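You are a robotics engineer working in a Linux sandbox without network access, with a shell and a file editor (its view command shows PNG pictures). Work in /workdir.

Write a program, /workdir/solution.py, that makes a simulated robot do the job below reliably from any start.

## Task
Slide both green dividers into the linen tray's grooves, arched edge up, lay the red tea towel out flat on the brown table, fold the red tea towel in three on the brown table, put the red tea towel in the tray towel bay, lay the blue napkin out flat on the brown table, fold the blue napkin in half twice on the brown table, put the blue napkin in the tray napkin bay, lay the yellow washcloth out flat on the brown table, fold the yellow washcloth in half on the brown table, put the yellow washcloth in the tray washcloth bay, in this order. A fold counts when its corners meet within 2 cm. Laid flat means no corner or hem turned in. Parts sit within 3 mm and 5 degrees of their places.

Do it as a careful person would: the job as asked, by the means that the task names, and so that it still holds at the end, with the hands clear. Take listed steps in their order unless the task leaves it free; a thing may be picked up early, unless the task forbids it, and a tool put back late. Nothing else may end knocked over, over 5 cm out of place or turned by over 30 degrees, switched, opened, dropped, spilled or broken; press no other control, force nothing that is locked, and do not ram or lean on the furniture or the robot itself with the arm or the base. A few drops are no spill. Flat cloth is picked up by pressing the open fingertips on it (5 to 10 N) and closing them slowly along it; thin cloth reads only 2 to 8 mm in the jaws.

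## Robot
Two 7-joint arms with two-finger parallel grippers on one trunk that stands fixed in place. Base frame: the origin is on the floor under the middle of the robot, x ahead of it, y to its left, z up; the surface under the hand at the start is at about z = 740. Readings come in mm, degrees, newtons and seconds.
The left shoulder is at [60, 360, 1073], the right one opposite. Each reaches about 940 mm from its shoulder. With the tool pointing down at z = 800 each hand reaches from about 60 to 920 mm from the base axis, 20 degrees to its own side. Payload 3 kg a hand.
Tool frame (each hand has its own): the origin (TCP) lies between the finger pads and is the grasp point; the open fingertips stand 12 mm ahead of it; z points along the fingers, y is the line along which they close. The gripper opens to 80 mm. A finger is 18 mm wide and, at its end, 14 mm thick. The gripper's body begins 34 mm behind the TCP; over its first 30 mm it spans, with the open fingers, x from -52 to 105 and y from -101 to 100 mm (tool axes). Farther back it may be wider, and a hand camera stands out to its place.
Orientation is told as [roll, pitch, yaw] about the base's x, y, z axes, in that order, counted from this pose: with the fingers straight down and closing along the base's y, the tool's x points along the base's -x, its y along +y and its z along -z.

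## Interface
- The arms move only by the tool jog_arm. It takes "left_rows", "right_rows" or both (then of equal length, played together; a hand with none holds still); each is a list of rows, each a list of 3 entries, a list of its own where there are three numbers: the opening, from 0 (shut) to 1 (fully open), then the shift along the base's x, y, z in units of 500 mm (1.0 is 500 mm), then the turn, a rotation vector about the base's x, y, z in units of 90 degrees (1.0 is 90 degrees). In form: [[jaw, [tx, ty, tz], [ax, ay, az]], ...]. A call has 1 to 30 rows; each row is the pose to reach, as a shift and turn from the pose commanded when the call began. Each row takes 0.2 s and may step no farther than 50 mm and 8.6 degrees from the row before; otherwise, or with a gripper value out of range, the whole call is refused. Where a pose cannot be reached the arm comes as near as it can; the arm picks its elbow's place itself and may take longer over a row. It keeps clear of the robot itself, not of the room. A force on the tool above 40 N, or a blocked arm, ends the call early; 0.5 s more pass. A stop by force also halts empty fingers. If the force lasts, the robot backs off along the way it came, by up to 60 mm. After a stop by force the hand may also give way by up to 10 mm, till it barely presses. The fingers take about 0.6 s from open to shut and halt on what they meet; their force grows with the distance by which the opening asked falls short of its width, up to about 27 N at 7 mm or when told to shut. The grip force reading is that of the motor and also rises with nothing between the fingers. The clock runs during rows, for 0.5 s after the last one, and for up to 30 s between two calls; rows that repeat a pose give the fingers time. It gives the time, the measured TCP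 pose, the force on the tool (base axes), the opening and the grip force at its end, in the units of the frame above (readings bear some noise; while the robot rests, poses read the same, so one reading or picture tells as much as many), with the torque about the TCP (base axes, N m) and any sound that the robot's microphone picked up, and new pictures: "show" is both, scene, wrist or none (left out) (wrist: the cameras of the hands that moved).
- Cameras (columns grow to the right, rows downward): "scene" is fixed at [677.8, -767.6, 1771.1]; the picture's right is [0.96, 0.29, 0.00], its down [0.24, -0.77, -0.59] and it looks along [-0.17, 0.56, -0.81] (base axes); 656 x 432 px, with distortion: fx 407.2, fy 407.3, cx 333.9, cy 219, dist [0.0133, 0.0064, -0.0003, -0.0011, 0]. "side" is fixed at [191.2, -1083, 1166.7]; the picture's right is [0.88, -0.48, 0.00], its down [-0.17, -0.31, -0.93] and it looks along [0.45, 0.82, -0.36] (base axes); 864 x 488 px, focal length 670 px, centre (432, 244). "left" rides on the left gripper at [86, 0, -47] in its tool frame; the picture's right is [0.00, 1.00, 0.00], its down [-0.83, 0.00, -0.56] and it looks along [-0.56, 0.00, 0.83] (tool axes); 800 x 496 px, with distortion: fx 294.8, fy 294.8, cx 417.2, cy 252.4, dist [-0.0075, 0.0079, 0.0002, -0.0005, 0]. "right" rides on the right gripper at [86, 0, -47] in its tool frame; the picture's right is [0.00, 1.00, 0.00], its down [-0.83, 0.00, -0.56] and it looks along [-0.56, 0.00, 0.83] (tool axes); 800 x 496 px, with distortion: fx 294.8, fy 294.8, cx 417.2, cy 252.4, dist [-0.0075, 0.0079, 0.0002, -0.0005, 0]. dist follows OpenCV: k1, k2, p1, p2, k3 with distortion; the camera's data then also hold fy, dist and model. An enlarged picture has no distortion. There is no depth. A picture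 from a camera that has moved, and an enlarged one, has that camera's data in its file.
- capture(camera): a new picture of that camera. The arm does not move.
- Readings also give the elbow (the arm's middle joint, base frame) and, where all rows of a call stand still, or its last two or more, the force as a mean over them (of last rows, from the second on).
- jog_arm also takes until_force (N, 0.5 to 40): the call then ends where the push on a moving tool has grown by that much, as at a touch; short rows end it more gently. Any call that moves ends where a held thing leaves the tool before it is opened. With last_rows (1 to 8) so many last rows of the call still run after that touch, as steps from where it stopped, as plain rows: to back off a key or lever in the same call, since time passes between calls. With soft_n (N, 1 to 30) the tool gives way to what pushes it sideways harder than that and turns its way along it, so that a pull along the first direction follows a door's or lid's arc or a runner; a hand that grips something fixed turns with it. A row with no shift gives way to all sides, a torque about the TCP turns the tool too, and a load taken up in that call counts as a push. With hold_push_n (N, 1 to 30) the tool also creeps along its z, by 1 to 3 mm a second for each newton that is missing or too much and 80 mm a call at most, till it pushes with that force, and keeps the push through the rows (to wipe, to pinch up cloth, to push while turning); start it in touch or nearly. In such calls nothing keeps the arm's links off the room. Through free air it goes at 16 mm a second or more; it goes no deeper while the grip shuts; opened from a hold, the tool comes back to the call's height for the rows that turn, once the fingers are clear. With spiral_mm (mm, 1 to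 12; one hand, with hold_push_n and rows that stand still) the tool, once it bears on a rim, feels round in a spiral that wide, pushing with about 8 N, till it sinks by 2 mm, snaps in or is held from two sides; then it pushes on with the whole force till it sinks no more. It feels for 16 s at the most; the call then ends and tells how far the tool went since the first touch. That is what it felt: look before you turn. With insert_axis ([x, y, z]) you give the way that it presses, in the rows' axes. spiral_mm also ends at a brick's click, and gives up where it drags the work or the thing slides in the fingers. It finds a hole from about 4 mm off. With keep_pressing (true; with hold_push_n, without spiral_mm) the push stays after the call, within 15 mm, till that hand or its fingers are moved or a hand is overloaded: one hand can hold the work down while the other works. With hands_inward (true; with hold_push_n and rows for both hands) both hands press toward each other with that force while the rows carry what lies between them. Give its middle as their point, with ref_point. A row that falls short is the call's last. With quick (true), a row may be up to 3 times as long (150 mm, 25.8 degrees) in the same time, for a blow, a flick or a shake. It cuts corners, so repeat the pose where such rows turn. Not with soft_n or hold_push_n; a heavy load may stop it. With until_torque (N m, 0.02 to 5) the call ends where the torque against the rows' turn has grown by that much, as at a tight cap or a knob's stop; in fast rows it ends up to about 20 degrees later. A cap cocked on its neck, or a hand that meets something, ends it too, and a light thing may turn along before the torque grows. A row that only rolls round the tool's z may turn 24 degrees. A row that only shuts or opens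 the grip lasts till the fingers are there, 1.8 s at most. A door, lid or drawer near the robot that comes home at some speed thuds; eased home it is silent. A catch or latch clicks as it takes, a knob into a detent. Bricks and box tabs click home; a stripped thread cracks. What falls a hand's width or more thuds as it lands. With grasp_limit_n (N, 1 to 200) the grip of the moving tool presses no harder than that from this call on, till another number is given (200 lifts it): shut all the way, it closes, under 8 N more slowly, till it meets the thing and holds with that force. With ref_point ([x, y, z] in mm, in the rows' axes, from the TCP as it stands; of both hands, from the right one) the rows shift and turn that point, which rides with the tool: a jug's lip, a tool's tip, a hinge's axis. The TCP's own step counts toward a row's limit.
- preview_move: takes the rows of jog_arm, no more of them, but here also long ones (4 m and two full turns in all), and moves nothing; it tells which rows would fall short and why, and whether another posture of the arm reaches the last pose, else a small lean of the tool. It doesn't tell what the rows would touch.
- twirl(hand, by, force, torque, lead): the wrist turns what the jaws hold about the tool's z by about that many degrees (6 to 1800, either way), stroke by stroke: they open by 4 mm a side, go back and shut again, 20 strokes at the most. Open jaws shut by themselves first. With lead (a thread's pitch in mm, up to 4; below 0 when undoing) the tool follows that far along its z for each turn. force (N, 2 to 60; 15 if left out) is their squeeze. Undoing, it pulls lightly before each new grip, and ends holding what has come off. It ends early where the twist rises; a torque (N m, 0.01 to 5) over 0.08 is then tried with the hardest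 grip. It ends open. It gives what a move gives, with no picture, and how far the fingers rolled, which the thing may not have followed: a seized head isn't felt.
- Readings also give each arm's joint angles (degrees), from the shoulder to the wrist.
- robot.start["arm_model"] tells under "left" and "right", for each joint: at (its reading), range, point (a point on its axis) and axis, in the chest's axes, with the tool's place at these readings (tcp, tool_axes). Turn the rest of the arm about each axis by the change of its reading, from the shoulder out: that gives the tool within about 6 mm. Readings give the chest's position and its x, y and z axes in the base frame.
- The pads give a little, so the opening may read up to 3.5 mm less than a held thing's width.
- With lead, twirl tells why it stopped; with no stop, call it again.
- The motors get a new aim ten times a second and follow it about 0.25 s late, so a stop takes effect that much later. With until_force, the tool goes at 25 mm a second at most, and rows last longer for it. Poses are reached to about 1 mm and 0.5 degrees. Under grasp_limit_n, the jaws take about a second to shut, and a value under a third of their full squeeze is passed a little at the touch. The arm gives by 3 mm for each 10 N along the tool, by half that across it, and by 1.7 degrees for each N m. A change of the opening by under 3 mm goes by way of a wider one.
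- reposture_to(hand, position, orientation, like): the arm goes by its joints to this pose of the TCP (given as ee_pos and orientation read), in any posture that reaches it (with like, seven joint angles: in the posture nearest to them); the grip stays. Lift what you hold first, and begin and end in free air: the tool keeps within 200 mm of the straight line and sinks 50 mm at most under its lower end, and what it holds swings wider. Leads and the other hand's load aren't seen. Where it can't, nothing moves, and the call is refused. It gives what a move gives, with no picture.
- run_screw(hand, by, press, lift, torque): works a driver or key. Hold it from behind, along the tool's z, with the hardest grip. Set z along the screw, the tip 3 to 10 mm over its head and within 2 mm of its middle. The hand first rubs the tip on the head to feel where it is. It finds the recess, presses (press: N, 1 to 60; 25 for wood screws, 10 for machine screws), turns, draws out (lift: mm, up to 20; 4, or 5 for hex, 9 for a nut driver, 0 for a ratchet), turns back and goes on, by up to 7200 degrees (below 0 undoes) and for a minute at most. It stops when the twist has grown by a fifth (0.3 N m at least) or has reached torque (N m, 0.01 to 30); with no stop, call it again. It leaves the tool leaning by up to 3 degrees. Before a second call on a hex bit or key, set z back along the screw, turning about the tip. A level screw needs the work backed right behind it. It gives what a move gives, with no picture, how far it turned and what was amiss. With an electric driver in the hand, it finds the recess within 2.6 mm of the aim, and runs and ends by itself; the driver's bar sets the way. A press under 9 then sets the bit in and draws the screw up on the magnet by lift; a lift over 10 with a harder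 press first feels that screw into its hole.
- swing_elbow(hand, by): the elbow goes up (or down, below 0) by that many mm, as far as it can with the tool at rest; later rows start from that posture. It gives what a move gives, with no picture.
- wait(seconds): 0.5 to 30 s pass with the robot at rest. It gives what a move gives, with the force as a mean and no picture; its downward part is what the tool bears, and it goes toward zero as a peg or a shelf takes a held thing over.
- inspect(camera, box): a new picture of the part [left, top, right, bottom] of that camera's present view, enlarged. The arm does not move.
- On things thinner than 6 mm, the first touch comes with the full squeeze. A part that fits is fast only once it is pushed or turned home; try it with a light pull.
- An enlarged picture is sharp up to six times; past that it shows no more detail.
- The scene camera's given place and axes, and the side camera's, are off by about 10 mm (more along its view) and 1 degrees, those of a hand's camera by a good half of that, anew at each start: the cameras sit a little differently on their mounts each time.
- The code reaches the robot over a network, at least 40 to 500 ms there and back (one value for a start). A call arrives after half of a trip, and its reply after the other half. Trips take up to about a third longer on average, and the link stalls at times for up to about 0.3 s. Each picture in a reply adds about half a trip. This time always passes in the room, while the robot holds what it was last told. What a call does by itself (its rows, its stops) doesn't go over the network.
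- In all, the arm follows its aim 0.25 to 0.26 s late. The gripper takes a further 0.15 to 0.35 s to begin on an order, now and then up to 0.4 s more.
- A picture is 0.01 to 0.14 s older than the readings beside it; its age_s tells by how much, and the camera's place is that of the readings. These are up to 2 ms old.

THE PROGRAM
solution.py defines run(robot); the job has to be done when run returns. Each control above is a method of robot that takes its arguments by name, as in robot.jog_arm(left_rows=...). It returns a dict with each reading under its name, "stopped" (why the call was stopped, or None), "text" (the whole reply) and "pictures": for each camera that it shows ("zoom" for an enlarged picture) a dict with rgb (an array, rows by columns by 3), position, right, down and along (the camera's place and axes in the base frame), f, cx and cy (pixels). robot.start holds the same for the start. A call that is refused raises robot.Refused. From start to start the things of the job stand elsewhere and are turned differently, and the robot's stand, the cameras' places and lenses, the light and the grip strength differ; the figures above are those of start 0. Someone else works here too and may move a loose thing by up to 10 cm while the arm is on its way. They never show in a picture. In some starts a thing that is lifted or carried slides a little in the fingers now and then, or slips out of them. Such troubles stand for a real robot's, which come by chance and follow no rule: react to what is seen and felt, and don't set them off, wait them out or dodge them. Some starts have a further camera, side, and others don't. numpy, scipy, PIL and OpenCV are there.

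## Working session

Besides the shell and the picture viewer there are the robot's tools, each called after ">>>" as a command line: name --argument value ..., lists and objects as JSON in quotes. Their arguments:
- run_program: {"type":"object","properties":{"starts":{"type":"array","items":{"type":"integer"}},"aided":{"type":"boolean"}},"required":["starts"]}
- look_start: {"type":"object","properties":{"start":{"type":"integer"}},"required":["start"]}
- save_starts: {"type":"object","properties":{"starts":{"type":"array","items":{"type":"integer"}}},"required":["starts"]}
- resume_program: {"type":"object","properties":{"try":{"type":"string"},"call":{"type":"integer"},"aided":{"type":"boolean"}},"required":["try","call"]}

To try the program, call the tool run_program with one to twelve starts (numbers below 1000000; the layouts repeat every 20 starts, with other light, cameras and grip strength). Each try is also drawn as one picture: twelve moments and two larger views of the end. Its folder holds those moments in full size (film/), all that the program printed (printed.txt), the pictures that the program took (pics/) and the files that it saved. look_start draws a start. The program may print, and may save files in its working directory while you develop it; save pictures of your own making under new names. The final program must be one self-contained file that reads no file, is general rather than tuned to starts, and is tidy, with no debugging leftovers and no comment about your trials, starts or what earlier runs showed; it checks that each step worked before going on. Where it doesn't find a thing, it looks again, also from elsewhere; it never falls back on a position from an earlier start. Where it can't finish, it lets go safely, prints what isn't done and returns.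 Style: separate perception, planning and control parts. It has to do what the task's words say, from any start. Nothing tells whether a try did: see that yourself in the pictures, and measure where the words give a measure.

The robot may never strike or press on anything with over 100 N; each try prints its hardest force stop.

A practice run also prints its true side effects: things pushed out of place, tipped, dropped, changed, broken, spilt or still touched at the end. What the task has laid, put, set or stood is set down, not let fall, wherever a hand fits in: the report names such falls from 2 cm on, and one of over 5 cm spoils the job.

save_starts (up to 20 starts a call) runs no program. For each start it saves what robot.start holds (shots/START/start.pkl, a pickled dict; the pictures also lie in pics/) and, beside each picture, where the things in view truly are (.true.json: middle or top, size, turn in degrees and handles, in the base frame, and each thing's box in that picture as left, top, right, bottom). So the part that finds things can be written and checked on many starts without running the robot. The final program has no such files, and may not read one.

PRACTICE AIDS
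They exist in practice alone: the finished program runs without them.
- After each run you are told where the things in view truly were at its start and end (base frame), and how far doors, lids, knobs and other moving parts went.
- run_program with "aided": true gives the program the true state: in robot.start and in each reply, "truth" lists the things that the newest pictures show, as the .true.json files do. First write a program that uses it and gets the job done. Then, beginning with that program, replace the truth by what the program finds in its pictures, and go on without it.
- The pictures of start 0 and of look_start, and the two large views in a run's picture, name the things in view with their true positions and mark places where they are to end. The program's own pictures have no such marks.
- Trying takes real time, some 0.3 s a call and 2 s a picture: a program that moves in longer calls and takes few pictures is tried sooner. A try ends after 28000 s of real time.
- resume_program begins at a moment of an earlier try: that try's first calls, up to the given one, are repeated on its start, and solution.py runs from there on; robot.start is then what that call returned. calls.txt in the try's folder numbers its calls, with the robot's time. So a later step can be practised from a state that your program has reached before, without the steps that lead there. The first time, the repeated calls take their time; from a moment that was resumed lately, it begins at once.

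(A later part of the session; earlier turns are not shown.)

View /workdir/v/a.png

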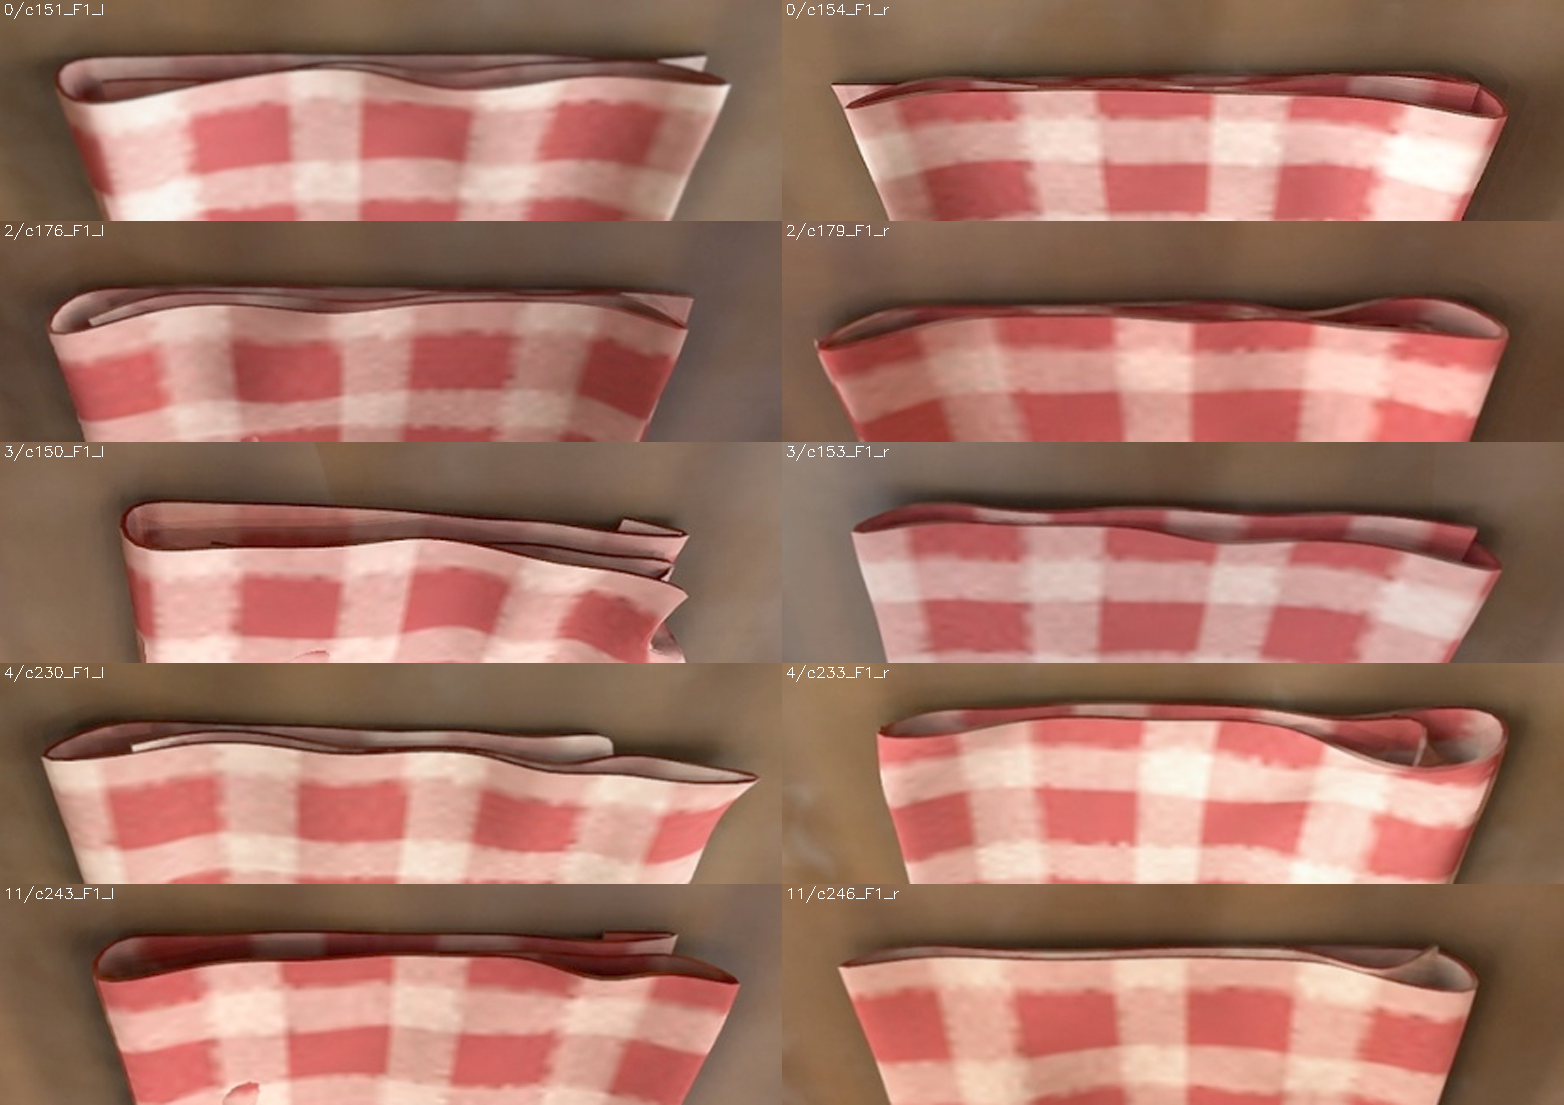

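View /workdir/v/b.png

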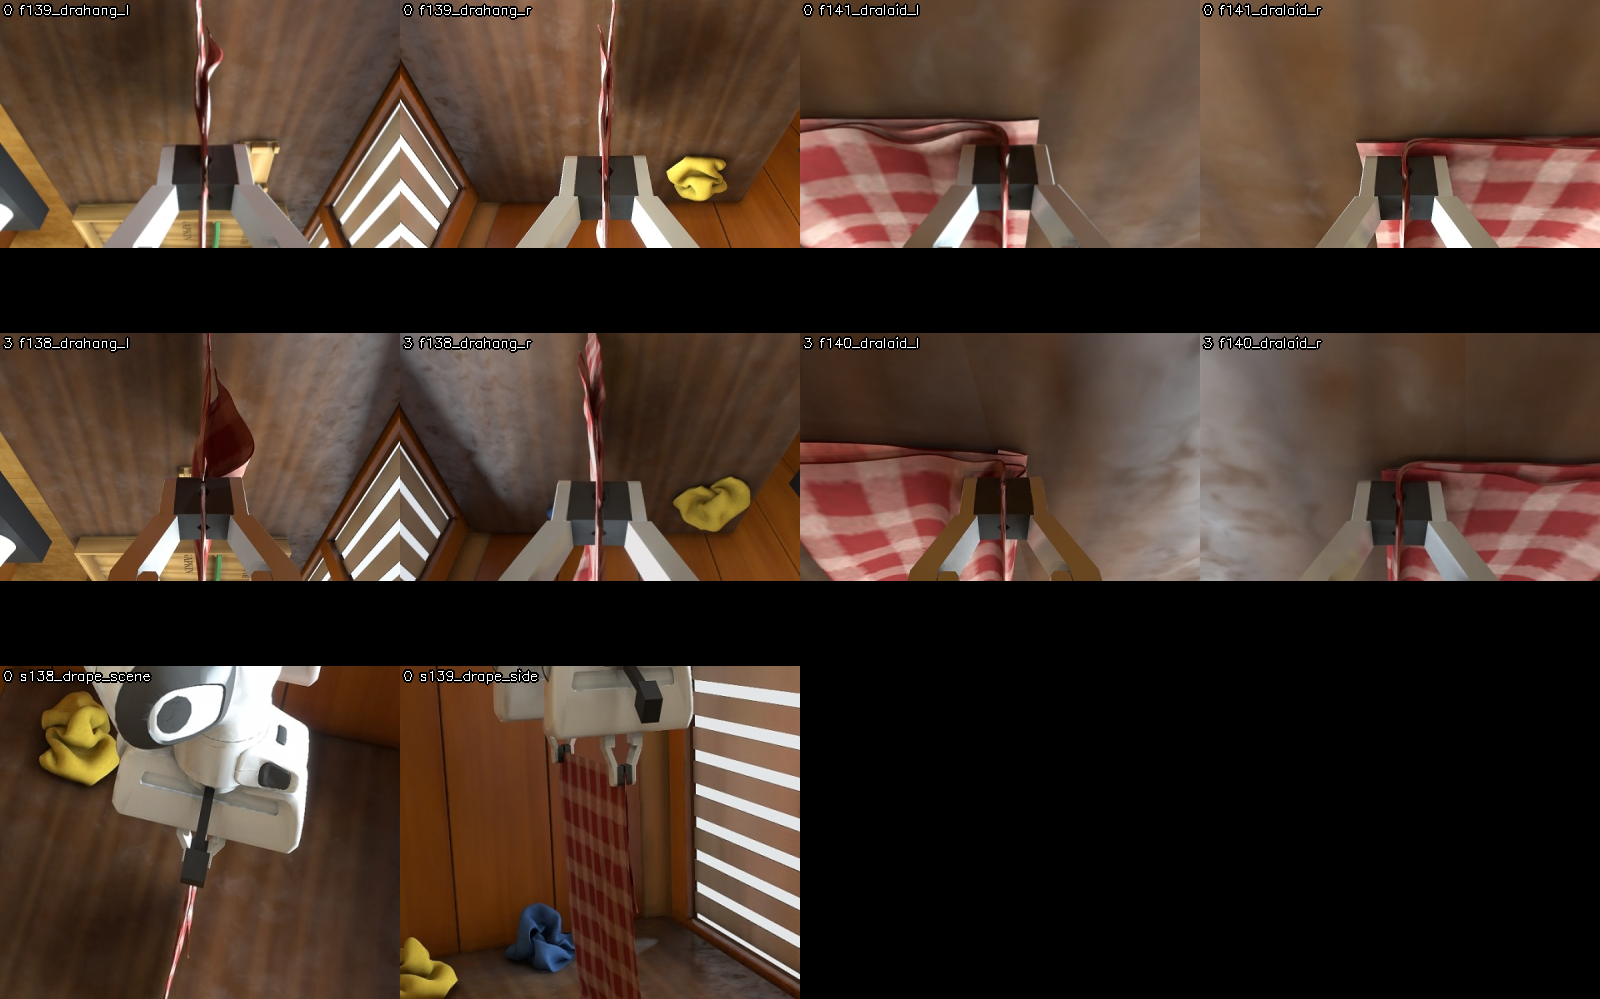

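```bash
cd /workdir; ls; ls src dev runs; wc -l src/*.py
```

```text
__pycache__
dev
pics
runs
shots
solution.py
src
start0
v
dev:
band.py
build.sh
cal2.py
cal_test.py
cl.py
col.py
crop.py
dbg2.py
dc.py
debug.py
dry.py
dv.py
e.sh
e1.py
e2.py
e3.py
e4.py
e5.py
e6.py
ed.py
ev.py
ev.sh
folds.py
keys.py
lib0.py
lib1.py
mont.py
mounts.pkl
per1.py
pick.py
sheet.py
src_013
src_015
summ.py
t.py
w.py
x1.py
x2.py
x3.py
x4.py
x5.py
x6.py
x7.py

runs:
002_start0
003_start1
003_start12
003_start13
003_start2
003_start4
003_start8
004_start0
004_start10
004_start11
004_start5
004_start6
004_start7
005_start0
005_start10
005_start11
005_start15
005_start16
005_start17
005_start19
005_start2
005_start5
005_start6
005_start7
005_start9
006_start5
007_start0
007_start10
007_start13
007_start16
007_start18
007_start2
007_start4
007_start5
007_start6
007_start7
007_start8
007_start9
008_start0
008_start1
008_start11
008_start12
008_start14
008_start15
008_start17
008_start19
008_start3
008_start7
008_start8
008_start9
009_start0
009_start1
009_start10
009_start11
009_start2
009_start3
009_start4
009_start5
009_start6
009_start7
009_start8
009_start9
010_start0
010_start1
010_start10
010_start11
010_start2
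010_start3
010_start4
010_start5
010_start6
010_start7
010_start8
010_start9
011_start0
011_start1
012_start0
012_start1
012_start2
012_start3
012_start4
012_start5
013_start0
013_start1
013_start10
013_start11
013_start2
013_start3
013_start4
013_start5
013_start6
013_start7
013_start8
013_start9
014_start0
014_start1
014_start2
014_start3
014_start4
014_start5
015_start0
015_start1
015_start10
015_start11
015_start2
015_start3
015_start4
015_start5
015_start6
015_start7
015_start8
015_start9
016_start0
016_start3
016_start5
017_start0
017_start1
017_start10
017_start11
017_start2
017_start3
017_start4
017_start5
017_start6
017_start7
017_start8
017_start9

src:
a_base.py
b_camera.py
c_rigid.py
d_cloth.py
e_plan.py
f_cloth_plan.py
g_arms.py
h_scene.py
i_dividers.py
j_cloth.py
k_linen.py
z_job.py
  110 src/a_base.py
  141 src/b_camera.py
  211 src/c_rigid.py
  127 src/d_cloth.py
  170 src/e_plan.py
  293 src/f_cloth_plan.py
  155 src/g_arms.py
   73 src/h_scene.py
  188 src/i_dividers.py
  257 src/j_cloth.py
  104 src/k_linen.py
    7 src/z_job.py
 1836 total
```

```bash
cd /workdir; cat src/a_base.py src/f_cloth_plan.py
```

```text
"""Fits the linen tray's two dividers, then spreads, folds and stows three cloths.

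Lengths are in mm, angles in degrees, places in the robot's base frame. The parts:
geometry, perception (pictures to poses and outlines), planning (poses and outlines to
grasps and paths), control (the arms) and the job that ties them together.
"""
import itertools
import math
from collections import namedtuple

import cv2
import numpy as np
from scipy import ndimage
from scipy.optimize import least_squares
from scipy.spatial.transform import Rotation

# The robot.
HANDS = ("left", "right")
SHOULDER = {"left": (60.0, 360.0, 1073.0), "right": (60.0, -360.0, 1073.0)}
ARM_LENGTH, ARM_FOLDED = 719.0, 235.0  # shoulder to wrist, at the most and at the least
WRIST_BACK, WRIST_ASIDE = 207.0, 88.0  # the wrist, from the TCP
FINGERTIP = 12.3                       # ahead of the TCP
FULL_OPENING = 80.0
CAMERA_AT = np.array([86.0, 0.0, -47.0])
CAMERA_ALONG = np.array([-0.559, 0.0, 0.829])
NOMINAL_TABLE = 740.0

# The tray and its dividers.
TRAY_LENGTH, TRAY_WIDTH = 580.0, 313.0
TRAY_RIM, TRAY_FLOOR = 45.0, 8.0       # above the table
GROOVE_AT, RIB_OUTSIDE = 98.0, 12.4    # from the tray's middle, from the groove's middle
BAY_PITCH = 191.5
DIVIDER_THICK, DIVIDER_LENGTH, DIVIDER_HEIGHT = 10.0, 292.0, 52.0
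ARCH_RUN, ARCH_RISE = 36.0, 15.0
REST_LENGTH, REST_WIDTH = 180.0, 80.0

# The cloths, in the order of their bays. For a fold the cloth is pinched along the line at a share
# of its extent from the side that lies farthest along a way, and laid down along that way. The
# line lands so far from the table's near edge and from the wall; the cloth is then so many layers
# thick and so long along x and y. It is stowed by the side that lies farthest along its handle.
Fold = namedtuple("Fold", "way share lands layers extent")
Cloth = namedtuple("Cloth", "name colour length width thick handle folds")
TOWEL = Cloth("red tea towel", "red", 420.0, 252.0, 1.3, (-1, 0),
              (Fold((1, 0), 1 / 3, (300, 470), 3, (140, 252)),))
NAPKIN = Cloth("blue napkin", "blue", 290.0, 290.0, 0.9, (-1, 0),
               (Fold((0, 1), 1 / 2, (225, 360), 2, (290, 145)), Fold((-1, 0), 1 / 2, (190, 415), 4, (145, 145))))
WASHCLOTH = Cloth("yellow washcloth", "yellow", 260.0, 260.0, 3.1, (0, 1),
                  (Fold((-1, 0), 1 / 2, (130, 480), 2, (132, 260)),))
CLOTHS = (TOWEL, NAPKIN, WASHCLOTH)


class Unfinished(Exception):
    """A step could not be brought to its end."""


# ======================================================================================
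# Geometry
# ======================================================================================

UP = np.array([0.0, 0.0, 1.0])
Pose = namedtuple("Pose", "at axes")


def vec(*values):
    return np.array(values, float)


def size(v):
    return float(np.linalg.norm(v))


def unit(v):
    return np.asarray(v, float) / max(size(v), 1e-9)


def lifted(xy, z):
    """The point or points with these x and y at height z."""
    xy = np.asarray(xy, float)[..., :2]
    return np.concatenate([xy, np.full(xy.shape[:-1] + (1,), float(z))], axis=-1)


def heading(v):
    return math.degrees(math.atan2(v[1], v[0]))


def toward(angle):
    return vec(math.cos(math.radians(angle)), math.sin(math.radians(angle)))


def left_of(v):
    return vec(-v[1], v[0])


def cross2(a, b):
    return a[..., 0] * b[..., 1] - a[..., 1] * b[..., 0]


def turn(axis, angle):
    return Rotation.from_rotvec(unit(axis) * math.radians(angle)).as_matrix()


def angle_of(rotation):
    return math.degrees(Rotation.from_matrix(rotation).magnitude())


def tool(yaw=0.0, pitch=0.0, roll=0.0):
    """The tool's axes for an orientation as the robot tells it."""
    return (Rotation.from_euler("xyz", [roll, pitch, yaw], degrees=True).as_matrix()
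            @ np.diag([-1.0, 1.0, -1.0]))


# ======================================================================================
# Planning: where to pinch a cloth
# ======================================================================================

# A pinch: where the inner pad stands on the cloth, and the way from the hem into the cloth.
Pinch = namedtuple("Pinch", "at inward")
# A way to open a cloth; for each pinch, the belief that it takes one of the cloth's corners.
Move = namedtuple("Move", "score kind pinches beliefs")
# What the last move left: where the pinched spots were let go, with those beliefs.
Laid = namedtuple("Laid", "kind spots beliefs")
BITE = 30.0


def diagonal(cloth):
    return math.hypot(cloth.length, cloth.width)


def coverage(outline, cloth):
    return outline.area / (cloth.length * cloth.width)


def footing(outline, pinch):
    """The share of the inner fingertip that would stand on the cloth."""
    grid = np.array(list(itertools.product((1, 6, 11), (-7, -3, 0, 3, 7))))
    return outline.covers(pinch.at + grid @ np.array([pinch.inward, left_of(pinch.inward)])).mean()


def tip_pinch(outline, tip, deeper=0):
    """A pinch that closes along the middle line of a tip."""
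    for bite in BITE + deeper + np.arange(2, 50, 4):
        pinch = Pinch(tip.at + bite * tip.inward, tip.inward)
        if footing(outline, pinch) > 0.9:
            break
    return pinch


def hem_pinch(outline, tip, sense, along, start=11, deeper=0):
    """A pinch across a hem that leaves a tip counter-clockwise (1) or clockwise (-1)."""
    for run, slant in sorted(itertools.product(range(start, start + 50, 4), (0, 25, 50)),
                             key=lambda option: option[0] + option[1] / 2):
        inward = toward(heading(along) + sense * (90 - slant))
        border = outline.points[(tip.index + sense * run) % len(outline.points)]
        pinch = Pinch(border + (BITE + deeper) * inward, inward)
        if footing(outline, pinch) > 0.85:
            break
    return pinch


def end_pinches(outline, a, b, deeper=0):
    """Pinches at both ends of the hem that runs counter-clockwise from one tip to another."""
    along = unit(b.at - a.at)
    return hem_pinch(outline, a, 1, along, deeper=deeper), hem_pinch(outline, b, -1, -along, deeper=deeper)


def middle_pinch(outline, a, b):
    """A pinch across the border, halfway between two neighbouring corners."""
    arc, inward = outline.arc(a.index, b.index), left_of(unit(b.at - a.at))
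    middle = arc[abs((arc - (a.at + b.at) / 2) @ left_of(inward)) < 12]
    return Pinch(middle.mean(0) + BITE * inward, inward)


def line_pinches(frame, share):
    """Pinches at both ends of the line at a share of the cloth's extent from a frame's leading side."""
    before, a, b, after = frame.corners
    first, last = a + share * (before - a), b + share * (after - b)
    along = unit(last - first)
    return Pinch(first + 12 * along, left_of(along)), Pinch(last - 12 * along, left_of(along))


def heap_pinch(outline, inward, allowed=True):
    """A pinch near the middle of a heap, with both fingers on it if there is room."""
    depth = ndimage.distance_transform_edt(outline.mask) * allowed
    spots = outline.plan.xy[depth >= min(25, depth.max())]
    return Pinch(spots[np.argmin(np.linalg.norm(spots - outline.centre, axis=1))] + 15 * inward, inward)


def side_toward(outline, way):
    """The outline's four corners, with those of the side that lies farthest along a way in the middle."""
    corners = outline.corners()
    k = max(range(4), key=lambda k: (corners[k - 1].at + corners[k].at) @ way)
    return [corners[(k + n) % 4] for n in (-2, -1, 0, 1)]


def hunches(outline, laid):
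    """For each tip, the belief that it is a corner which comes from how the cloth was laid down."""
    beliefs = np.zeros(len(outline.tips))
    if laid and outline.tips:
        places = np.array([tip.at for tip in outline.tips])
        gaps = np.linalg.norm(places[:, None] - laid.spots, axis=2)
        # What hung lowest is a corner, and lies farthest from where the hands let go.
        hung = gaps[:, 0] if laid.kind == "trail" else places[:, 0]
        beliefs[np.argmax(hung)] = 0.55
        for spot, belief, gap in zip(laid.spots, laid.beliefs, gaps.T):
            outermost = np.where(gap < 75, (places - spot) @ unit(spot - outline.centre), -99)
            if gap.min() < 75:
                beliefs[np.argmax(outermost)] = 0.8 * belief
    return beliefs


def hem_moves(outline, cloth, laid, deeper):
    """Spreads by two tips that one of the cloth's own hems seems to join."""
    nearly_flat = coverage(outline, cloth) > 0.8
    for (a, hunch_a), (b, hunch_b) in itertools.permutations(zip(outline.tips, hunches(outline, laid)), 2):
        arc, span, way = outline.arc(a.index, b.index), size(b.at - a.at), unit(b.at - a.at)
        if not 170 < span < 1.06 * cloth.length or len(arc) > 1.5 * span:
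            continue
        beliefs = (max(a.trueness * bell(1 - a.arms[1] @ way, 0.1), hunch_a),
                   max(b.trueness * bell(1 + b.arms[0] @ way, 0.1), hunch_b))
        straight = bell(np.quantile(abs(cross2(way, arc - a.at)), 0.75), 0.05 * span)
        sharp = min(1.0, (180 - max(a.angle, b.angle)) / 70)
        whole = max(bell(span / side - 0.99, 0.07) for side in (cloth.length, cloth.width))
        score = straight * sharp * (0.25 + 0.75 * max(beliefs)) * (0.3 + 0.3 * min(beliefs) + 0.4 * whole)
        if span > 1.15 * cloth.width:
            score *= 0 if nearly_flat else 0.6
        if laid and len(laid.spots) == 2 and all(min(size(tip.at - spot) for spot in laid.spots) < 75 for tip in (a, b)):
            score *= 0.7 if nearly_flat else 0
        handy = 1 - abs(way[0]) * (0.2 + np.clip(a.at[1] - 150, 0, 200) / 800)
        yield Move(score * handy, "hem", end_pinches(outline, a, b, deeper), beliefs)


def straight_run(outline, tip, sense):
    """How far the border keeps its direction from a tip on."""
    points = outline.points[(tip.index + sense * np.arange(160)) % len(outline.points)]
    return int(np.argmax(np.r_[abs(cross2(tip.arms[sense > 0], points - tip.at)) > 10, True]))


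def slant_moves(outline, cloth, laid, deeper):
    """A spread by both ends of a drawn-out cloth; a square's off its diagonal, to part its corners."""
    if not laid or laid.kind != "trail" or len(outline.tips) < 2:
        return
    ends = max(itertools.combinations(zip(outline.tips, hunches(outline, laid)), 2),
               key=lambda pair: size(pair[0][0].at - pair[1][0].at))
    (a, hunch_a), (b, hunch_b) = sorted(ends, key=lambda end: -end[0].angle if end[0].angle < 105 else 0)[::-1]
    if size(a.at - b.at) < 0.68 * diagonal(cloth):
        return
    second, belief = tip_pinch(outline, b, deeper), max(b.trueness, hunch_b)
    if cloth.length == cloth.width:
        sense = max((-1, 1), key=lambda s: straight_run(outline, b, s) * abs(cross2(unit(a.at - b.at), b.arms[s > 0])))
        start = int(np.clip(straight_run(outline, b, sense) - 20, 55, 110))
        second, belief = hem_pinch(outline, b, sense, b.arms[sense > 0], start, deeper), 0
    yield Move(0.33, "slant", (tip_pinch(outline, a, deeper), second), (max(a.trueness, hunch_a), belief))


def trail_moves(outline, cloth, laid, deeper):
    """Draws by one tip, best a corner that stands far out."""
    for tip, hunch in zip(outline.tips, hunches(outline, laid)):
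        belief = max(tip.trueness, hunch)
        score = 0.08 + 0.07 * belief + 0.04 * size(tip.at - outline.centre) / 200
        yield Move(score / (3 if coverage(outline, cloth) > 0.8 else 1), "trail",
                   (tip_pinch(outline, tip, deeper),), (belief,))
    yield Move(0.02, "trail", (heap_pinch(outline, vec(1, 0)),), (0,))


def opening_moves(outline, cloth, laid, tried, deeper):
    """All ways to open a cloth further, the best first; what was tried on a like shape counts less."""
    def worth(move):
        middle = np.mean([pinch.at for pinch in move.pinches], axis=0)
        return move.score * 0.5 ** sum(
            kind == move.kind and size(spot - middle) < 35 and abs(area / outline.area - 1) < 0.12
            for kind, spot, area in tried)

    return sorted((move for moves in (hem_moves, slant_moves, trail_moves)
                   for move in moves(outline, cloth, laid, deeper) if move.score > 0.01), key=worth, reverse=True)


# ======================================================================================
# Planning: the hands' poses and paths for cloth
# ======================================================================================

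# A hand's way to make a pinch: its yaw, its axes while it carries and its pose while it shuts.
Grip = namedtuple("Grip", "pinch yaw axes pose")
# How the fingers shut: how much deeper in the inner one starts, their opening, its share of the
# travel, how much lower the outer one stands, and the push on the table.
Nip = namedtuple("Nip", "deeper opening drift step press")
HEM_NIP = Nip(0, 40, 0, 0, 7)
LINE_NIP = Nip(20, 40, 0.5, 0, 7)
STACK_NIP = Nip(16, 50, 0.5, 0, 9)


def tip_pose(xy, z, axes):
    """The tool pose that has the fingertips at this place."""
    return Pose(lifted(xy, z) - FINGERTIP * axes[:, 2], axes)


def tipped(way, angle):
    """The turn that leans a gripper's body toward a level direction."""
    return turn(lifted(left_of(way), 0), angle)


def leaning(hand, pose, most=50):
    """The pose with the fingers slanted from or toward the shoulder as far as reach demands."""
    axis = np.cross(lifted(pose.at - SHOULDER[hand], 0), UP) * np.sign(stretch(hand, pose) - ARM_LENGTH / 2)
    for angle in range(0, most + 1, 2):
        leant = Pose(pose.at, turn(axis, angle) @ pose.axes)
        if ARM_FOLDED < stretch(hand, leant) < ARM_LENGTH - 15:
            break
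    return leant


def plan_grip(hand, pinch, z, outward=None, splay=0):
    """How a hand can make a pinch at height z, its camera and its splay outward if given; or None."""
    options = []
    for yaw, lean in itertools.product(heading(pinch.inward) + vec(90, -90), (0, 4, -4, 8, -8, 16, -16)):
        side = 0 if outward is None else toward(yaw) @ outward
        axes = tipped(toward(yaw) * np.sign(side), splay) @ tool(yaw) if splay else tool(yaw)
        leant = turn(lifted(pinch.inward, 0), lean) @ axes
        pose = tip_pose(pinch.at, z + 7 * size(leant[:2, 2]), leant)
        if feasible(hand, pose) and reach_margin(hand, pose) > 14 and size(leant[:2, 2]) < 0.3 and (
                not splay or pose.axes[:2, 2] @ outward < -0.13):
            options.append((abs(lean) / 8 + abs(twist(hand, pose)) / 200 + 4 * side, Grip(pinch, yaw, axes, pose)))
    return min(options, key=lambda option: option[0])[1] if options else None


def plan_single(pinch, z):
    """The grip of the hand that reaches a pinch better, by that hand's name; or None."""
    grips = {hand: plan_grip(hand, pinch, z) for hand in HANDS}
    hand = max(filter(grips.get, HANDS), key=lambda hand: reach_margin(hand, grips[hand].pose), default=None)
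    return hand and {hand: grips[hand]}


def body_extent(yaw, way):
    """How far an upright gripper's body reaches from its fingers in this direction."""
    ahead = toward(yaw) @ way
    return max(52 * ahead, -105 * ahead) + 101 * abs(cross2(toward(yaw), way))


def plan_pairs(pinches, z):
    """The ways to share two pinches between the hands, those that need the least swing first."""
    options = []
    for left, right in (pinches, pinches[::-1]):
        way, span = unit(left.at - right.at), size(left.at - right.at)
        splay = 12 * (span < 150)
        grips = {"left": plan_grip("left", left, z, way, splay), "right": plan_grip("right", right, z, -way, splay)}
        if way[1] > -0.25 and all(grips.values()) and span + 2 * splay > 20 + (
                body_extent(grips["left"].yaw, -way) + body_extent(grips["right"].yaw, way)):
            options.append((-way[1], grips))
    return [grips for _, grips in sorted(options, key=lambda option: option[0])]


def middle_of(grips):
    return np.mean([grip.pinch.at for grip in grips.values()], axis=0)


def carried(grips, middle, z, swing=0.0, wider=0.0, slant=np.eye(3)):
    """The hands' poses with the middle of their pinches at a place, swung about it and pulled wider."""
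    poses, rotation = {}, turn(UP, swing)
    for hand, grip in grips.items():
        arm = rotation[:2, :2] @ (grip.pinch.at - middle_of(grips))
        poses[hand] = leaning(hand, tip_pose(middle + arm + unit(arm) * wider / 2, z, slant @ rotation @ grip.axes))
    return poses


def pair_steps(grips, middle, z, span, bearing=90.0, tilt=0.0):
    """Both hands' poses with their line, right to left, at this bearing and the fingers tilted ahead."""
    swing = bearing - heading(grips["left"].pinch.at - grips["right"].pinch.at)
    slant = tipped(toward(bearing + 90), tilt)
    return {hand: tip_pose(middle + sign * span / 2 * toward(bearing), z, slant @ tool(grips[hand].yaw + swing))
            for hand, sign in zip(HANDS, (1, -1))}


def in_step(*stages):
    """Paths for the hands from a list of poses that they are to pass together."""
    return {hand: [stage[hand] for stage in stages] for hand in stages[0]}


def drape_path(long, short, overhang):
    """Runs and heights of the fingertips that lay down a cloth hanging so long on their two sides.

    Runs count from the landing place. What the long side has to spare is laid down backward first,
    its hem coming to lie an overhang beyond that place, and the rest is turned over onto it.
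    """
    if long < short + 30:
        run = 1.3 * long + 40
        return [(-run, long + 20), (-run, long + 6), (35 - run, long - 18), (-30, 28)]
    back, spine = overhang - long + 0.57 * (short + 4), overhang - long + short
    return [(overhang + 60, long + 20), (overhang + 60, long + 6), (overhang + 25, long - 20),
            (back + 40, short + 4), (back, short + 4), (back, short + 4),
            *((spine * (1 - share), height * short) for share, height in ((0, 1.03), (0.3, 0.95), (0.6, 0.72), (0.85, 0.35)))]


def swing_to(grips, way):
    """The turn that makes the pinched side of a cloth lead along a way."""
    return (heading(-way) - heading(sum(grip.pinch.inward for grip in grips.values())) + 180) % 360 - 180


def closing_pose(grip, nip, opening):
    """The tool's pose when the fingers have shut to this opening."""
    inward = lifted(grip.pinch.inward, 0)
    slant = tipped(-grip.pinch.inward, math.degrees(math.asin(nip.step / (max(opening, 18) + 14))))
    pad = grip.pose.at + FINGERTIP * grip.pose.axes[:, 2] + inward * (nip.deeper - nip.drift * (nip.opening - opening))
    axes = slant @ grip.pose.axes
    return Pose(pad - slant @ inward * opening / 2 - FINGERTIP * axes[:, 2], axes)
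```

```bash
cd /workdir; cat src/j_cloth.py
```

```text
# ======================================================================================
# Control: handling cloth
# ======================================================================================

ASIDE = {"left": Pose(vec(330, 470, 1120), tool(-90)), "right": Pose(vec(400, -380, 1050), tool(60))}


class ClothHands:
    """The elementary moves on cloth: look, pinch, let go, trail, spread, turn over and lay in."""

    TAUT, STROKE, TIP_OVER = 8.0, 45.0, 26.0

    def __init__(self, arms, scene):
        self.arms, self.scene, self.z = arms, scene, scene.table_z
        self.places, self.misses = {}, 0

    # Looking.

    def outline_in(self, view, cloth, around):
        plan = Plan(view, around, 430, self.z + cloth.thick + 1)
        x, y = np.moveaxis(plan.xy, -1, 0)
        area = (x > self.scene.near_x + 3) & (x < self.scene.near_x + 690) & (y < self.scene.wall_y - 4)
        mask = cloth_mask(plan, cloth.colour, area & (y > self.scene.tray.middle[1] + TRAY_WIDTH / 2 + 12),
                          np.linalg.norm(plan.xy - self.scene.rest_at, axis=2) < 0.7 * REST_LENGTH)
        return None if mask is None else Outline(plan, mask)

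    def view_of(self, spot, yaw=0):
        hand = "left" if spot[1] > -60 else "right"
        target = lifted((spot[0], min(spot[1], self.scene.wall_y - 190)), self.z)
        pose = viewpoint(target + 110 * lifted(toward(yaw), 0), 500, yaw, 24)
        if not feasible(hand, pose):
            pose = overhead(hand, target, 500, yaw, 20)
        self.clear_for([hand])
        return self.arms.view_from(hand, pose, 0.95)

    def look(self, cloth):
        """The cloth's whole outline, from above where it was last seen or put, or else elsewhere."""
        near = self.scene.near_x
        spot, others = self.places[cloth], [vec(near + 200, 100), vec(near + 380, 380), vec(near + 250, -200)]
        for attempt in range(7):
            outline = self.outline_in(self.view_of(spot, -90 * (attempt % 3 == 2)), cloth, spot)
            if outline and not outline.cut_off:
                self.places[cloth] = outline.centre
                return outline
            spot = outline.box().mean(0) if outline else others[attempt % 3]
        raise Unfinished(f"the {cloth.name} was not found")

    # Holding.

    def clear_for(self, hands):
        """Sends an idle hand out of the way."""
        for hand in HANDS:
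            if hand not in hands and not self.arms.fly(hand, ASIDE[hand]):
                self.arms.go(hand, ASIDE[hand])

    def hover(self, grips):
        """Brings the hands over their pinches, a little apart and the farther one first."""
        middle = np.mean([grip.pose.at for grip in grips.values()], axis=0)
        poses = {hand: leaning(hand, Pose(grip.pose.at + 45 * unit(grip.pose.at - middle) + 130 * UP, grip.pose.axes))
                 for hand, grip in sorted(grips.items(), key=lambda item: -item[1].pose.at[0])}
        for busy in (grips, ()):
            self.clear_for(busy)
            if all(self.arms.fly(hand, pose) for hand, pose in poses.items()):
                return True
        return False

    def holding(self, cloth, hands):
        return all(0.25 * cloth.thick + 0.7 < self.arms.width(hand) < 17 for hand in hands)

    def pinch(self, cloth, grips, nip=HEM_NIP, layers=1):
        """Presses the fingertips down and shuts them slowly."""
        arms = self.arms

        def stage(placed, left_open, height=0.0):
            return {hand: Step(*raised(closing_pose(grip, nip, placed), height + sunk[hand]), left_open)
                    for hand, grip in grips.items()}

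        sunk, width = dict.fromkeys(grips, layers * cloth.thick), nip.opening
        if not arms.move(in_step(stage(width, width, 50), stage(width, width, 9)), step=36, hold=1):
            self.let_go(grips)
            return False
        stages = [stage(width, width, 9)] * 4
        sunk = {hand: height + 9 for hand, height in sunk.items()}
        for _ in range(6):
            widths = [*np.arange(width, 7, -max(5, width / 9)), 0]
            for before, after in zip(widths, widths[1:]):
                stages += [stage(max(after, 3), before), stage(max(after, 3), after)]
            if arms.move(in_step(*stages, stage(3, 0)), hold_push_n=nip.press, insert_axis=[0, 0, -1]):
                break
            stages, width = [], min(map(arms.width, grips))
            sunk = {hand: arms.aim[hand].at[2] - closing_pose(grip, nip, width).at[2] for hand, grip in grips.items()}
        held = self.holding(cloth, grips)
        self.misses = 0 if held else self.misses + 1
        if not held:
            self.let_go(grips)
        return held

    def let_go(self, hands, stroke=(0, 0), opening=34):
        """Opens the fingers and rises; a stroke first brushes flat the hem that stood between them."""
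        arms = self.arms
        arms.move({hand: [Step(opening=opening)] for hand in hands})
        beyond = {hand: Pose(arms.aim[hand].at + (*stroke, 0), arms.aim[hand].axes) for hand in hands}
        self.mark("open", hands)
        arms.move({hand: [leaning(hand, pose), leaning(hand, raised(pose, 25))] for hand, pose in beyond.items()}, step=14)
        arms.move({hand: [leaning(hand, raised(pose, 125))] for hand, pose in beyond.items()})

    def carry(self, cloth, paths, **options):
        """Moves hands that hold cloth; if one loses it, the others put it down."""
        arms = self.arms
        if arms.move(paths, **options) and all(arms.width(hand) > 0.7 for hand in paths):
            return True
        arms.move({hand: [leaning(hand, Pose(lifted(arms.aim[hand].at, self.z + 90), arms.aim[hand].axes), 20)]
                   for hand in paths})
        self.let_go(paths)
        return False

    # Moves.

    def shift(self, cloth, grips, spot):
        """Lifts a heap of cloth and puts it down at a spot."""
        (hand, grip), = grips.items()
        if not (self.hover(grips) and self.pinch(cloth, grips)):
            return False
        self.places[cloth] = spot
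        path = [tip_pose(grip.pinch.at, self.z + 240, tool(grip.yaw)), tip_pose(spot, self.z + 240, tool(-90)),
                tip_pose(spot, self.z + 25, tool(-90))]
        if not self.carry(cloth, {hand: [leaning(hand, pose) for pose in path]}):
            return False
        self.let_go(grips)
        return True

    def trail(self, cloth, grips):
        """Lets the cloth hang from one pinch and draws it out along the table's near side."""
        (hand, grip), = grips.items()
        if not self.pinch(cloth, grips):
            return None
        length, way = diagonal(cloth), vec(0, 1 if hand == "left" else -1)
        middle = self.places[cloth] = vec(self.scene.near_x + 135, 90)
        end = middle + way * length / 2
        start = end - way * (length + 60)

        def at(xy, height, yaw=-135 * way[1]):
            return leaning(hand, tip_pose(xy, self.z + height, tool(yaw)))

        if not (self.carry(cloth, {hand: [at(grip.pinch.at, 0.7 * length, grip.yaw), at(start, length + 15)]}, hold=3)
                and self.carry(cloth, {hand: [at(start + 60 * way, length - 35), at(end - 35 * way, 28), at(end, 9)]},
                               step=36)):
            return None
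        self.let_go(grips)
        return {hand: end}

    def spread_stages(self, cloth, grips, slack):
        """The poses that lift a cloth by two pinches, and a maker of those over its laying place."""
        scene, (left, right) = self.scene, (grips[hand].pinch.at for hand in HANDS)
        span, bearing, middle = size(left - right) + self.TAUT, 90 + (heading(left - right) + 90) % 360 - 180, (left + right) / 2
        drop = cloth.length if span < 1.15 * cloth.width else cloth.width
        breadth = max(span + 14, cloth.width)
        end = vec(385 if drop > 300 else 410,
                  min(scene.rest_y + (50 if drop > 300 else 48) + breadth / 2, scene.wall_y - 240 - breadth / 2))

        def at(run, height, span, tilt):
            return pair_steps(grips, end + (run, 0), self.z + height, span, tilt=tilt)

        run = next(run for run in np.arange(1.3 * drop + 60, 0, -10) if all(
            reach_margin(hand, pose) > 12 for hand, pose in at(run, drop + 20, span + slack, 35).items()))
        eased = np.clip(bearing, 55, 125)
        swung = middle + abs(bearing - eased) / 70 * (vec(520, end[1]) - middle)
        lift = [pair_steps(grips, middle, self.z + 18, span, bearing),
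                pair_steps(grips, swung, self.z + 90, span, eased),
                pair_steps(grips, swung, self.z + 0.6 * drop, span, (eased + 90) / 2),
                pair_steps(grips, (swung + end + (run, 0)) / 2, self.z + drop + 20, span, 90, 18),
                at(run, drop + 20, span, 35)]
        return [{hand: leaning(hand, pose) for hand, pose in stage.items()} for stage in lift], at, run, drop, span

    def can_spread(self, cloth, grips, slack):
        down = {hand: grip.pose for hand, grip in grips.items()}
        return self.hover(grips) and self.arms.can_move(in_step(down, *self.spread_stages(cloth, grips, slack)[0]))

    def spread(self, cloth, grips, slack):
        """Lifts the cloth by two pinches, pulls them taut and lays it down toward the robot."""
        arms = self.arms
        lift, at, run, drop, span = self.spread_stages(cloth, grips, slack)
        if not self.pinch(cloth, grips):
            return None
        self.places[cloth] = (at(0, 0, 0, 0)["left"].at + (drop / 2 - BITE, 0, 0))[:2]
        if not self.carry(cloth, in_step(*lift), step=42):
            return None
        if slack:
            arms.move(in_step(at(run, drop + 20, span + slack, 35)), step=5, until_force=3)
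            span = arms.pose("left").at[1] - arms.pose("right").at[1] - 2
        down = at(0, cloth.thick + 4, span, 0)
        if not self.carry(cloth, in_step(at(run, drop + 10, span, 35), at(run - 50, drop - 40, span, 35),
                                         at(50, 28, span, 0), down), step=34):
            return None
        self.mark("laid", grips)
        self.let_go(grips, (-self.STROKE, 0), 24)
        return {hand: pose.at[:2] for hand, pose in down.items()}

    def drape_stages(self, cloth, grips, fold, path):
        """The poses that lift a pinched cloth till it hangs free, and those that lay it down folded."""
        way, start = vec(*fold.way), middle_of(grips)
        landing = vec(self.scene.near_x + fold.lands[0], self.scene.wall_y - fold.lands[1])
        lift = [carried(grips, start, self.z + height, 0, self.TAUT) for height in (22, 0.8 * path[0][1])]
        lay = [carried(grips, landing + run * way, self.z + height, swing_to(grips, way), self.TAUT)
               for run, height in [*path, (0, fold.layers * cloth.thick + 7)]]
        return lift + lay[:1], lay[1:]

    def drape(self, cloth, grips, fold, path):
        """Folds a pinched cloth: lets it hang from the hands and lays it down along a path."""
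        lift, lay = self.drape_stages(cloth, grips, fold, path)
        self.places[cloth] = np.mean([pose.at[:2] for pose in lay[-1].values()], axis=0) - 50 * vec(*fold.way)
        if not self.carry(cloth, in_step(*lift), step=26, hold=3):
            return False
        self.mark("hang", grips)
        if not self.carry(cloth, in_step(*lay), step=18):
            return False
        self.mark("laid", grips)
        self.let_go(grips, self.TIP_OVER * vec(*fold.way), 24)
        return True

    def lay_in(self, cloth, grips, depth, nip):
        """Lets a pinched stack hang, draws its end over the wall of its bay and lays it in."""
        tray, start = self.scene.tray, middle_of(grips)
        inward = unit(sum(grip.pinch.inward for grip in grips.values()))
        axis, wall, top = ((tray.across, -145, TRAY_RIM) if abs(inward @ tray.across) > 0.7
                           else (tray.along, -90, TRAY_FLOOR + DIVIDER_HEIGHT))
        bay, way = tray.bay(CLOTHS.index(cloth)), -axis * np.sign(axis @ inward)
        hang = depth - BITE - nip.deeper
        end, clear = hang - depth / 2 + 3, TRAY_FLOOR + DIVIDER_HEIGHT + hang + 45

        def lifting(run, height):
            return carried(grips, start + run * inward, self.z + height, 0, self.TAUT)

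        def laying(run, height):
            return carried(grips, bay + run * way, self.z + height, swing_to(grips, way), self.TAUT)

        self.places[cloth] = start + 0.75 * hang * inward
        if not self.carry(cloth, in_step(lifting(8, 24), lifting(0.4 * hang, 0.7 * hang), lifting(0.75 * hang, hang + 10),
                                         lifting(0.75 * hang, clear)), step=28):
            return False
        self.mark("hang", grips)
        self.places[cloth] = bay
        if not self.carry(cloth, in_step(laying(wall - 25, clear)), step=30, hold=2):
            return False
        if not self.carry(cloth, in_step(laying(wall - 25, top + hang - 22), laying(wall + 35, top + hang - 35),
                                         laying(end - 20, TRAY_FLOOR + 40), laying(end, TRAY_FLOOR + 17)), step=16):
            return False
        self.mark("down", grips)
        self.let_go(grips, self.LAST_STROKE * way, 24)
        self.clear_for(["right"])
        return True

    LAST_STROKE = 14

    def mark(self, what, hands):
        pass
```

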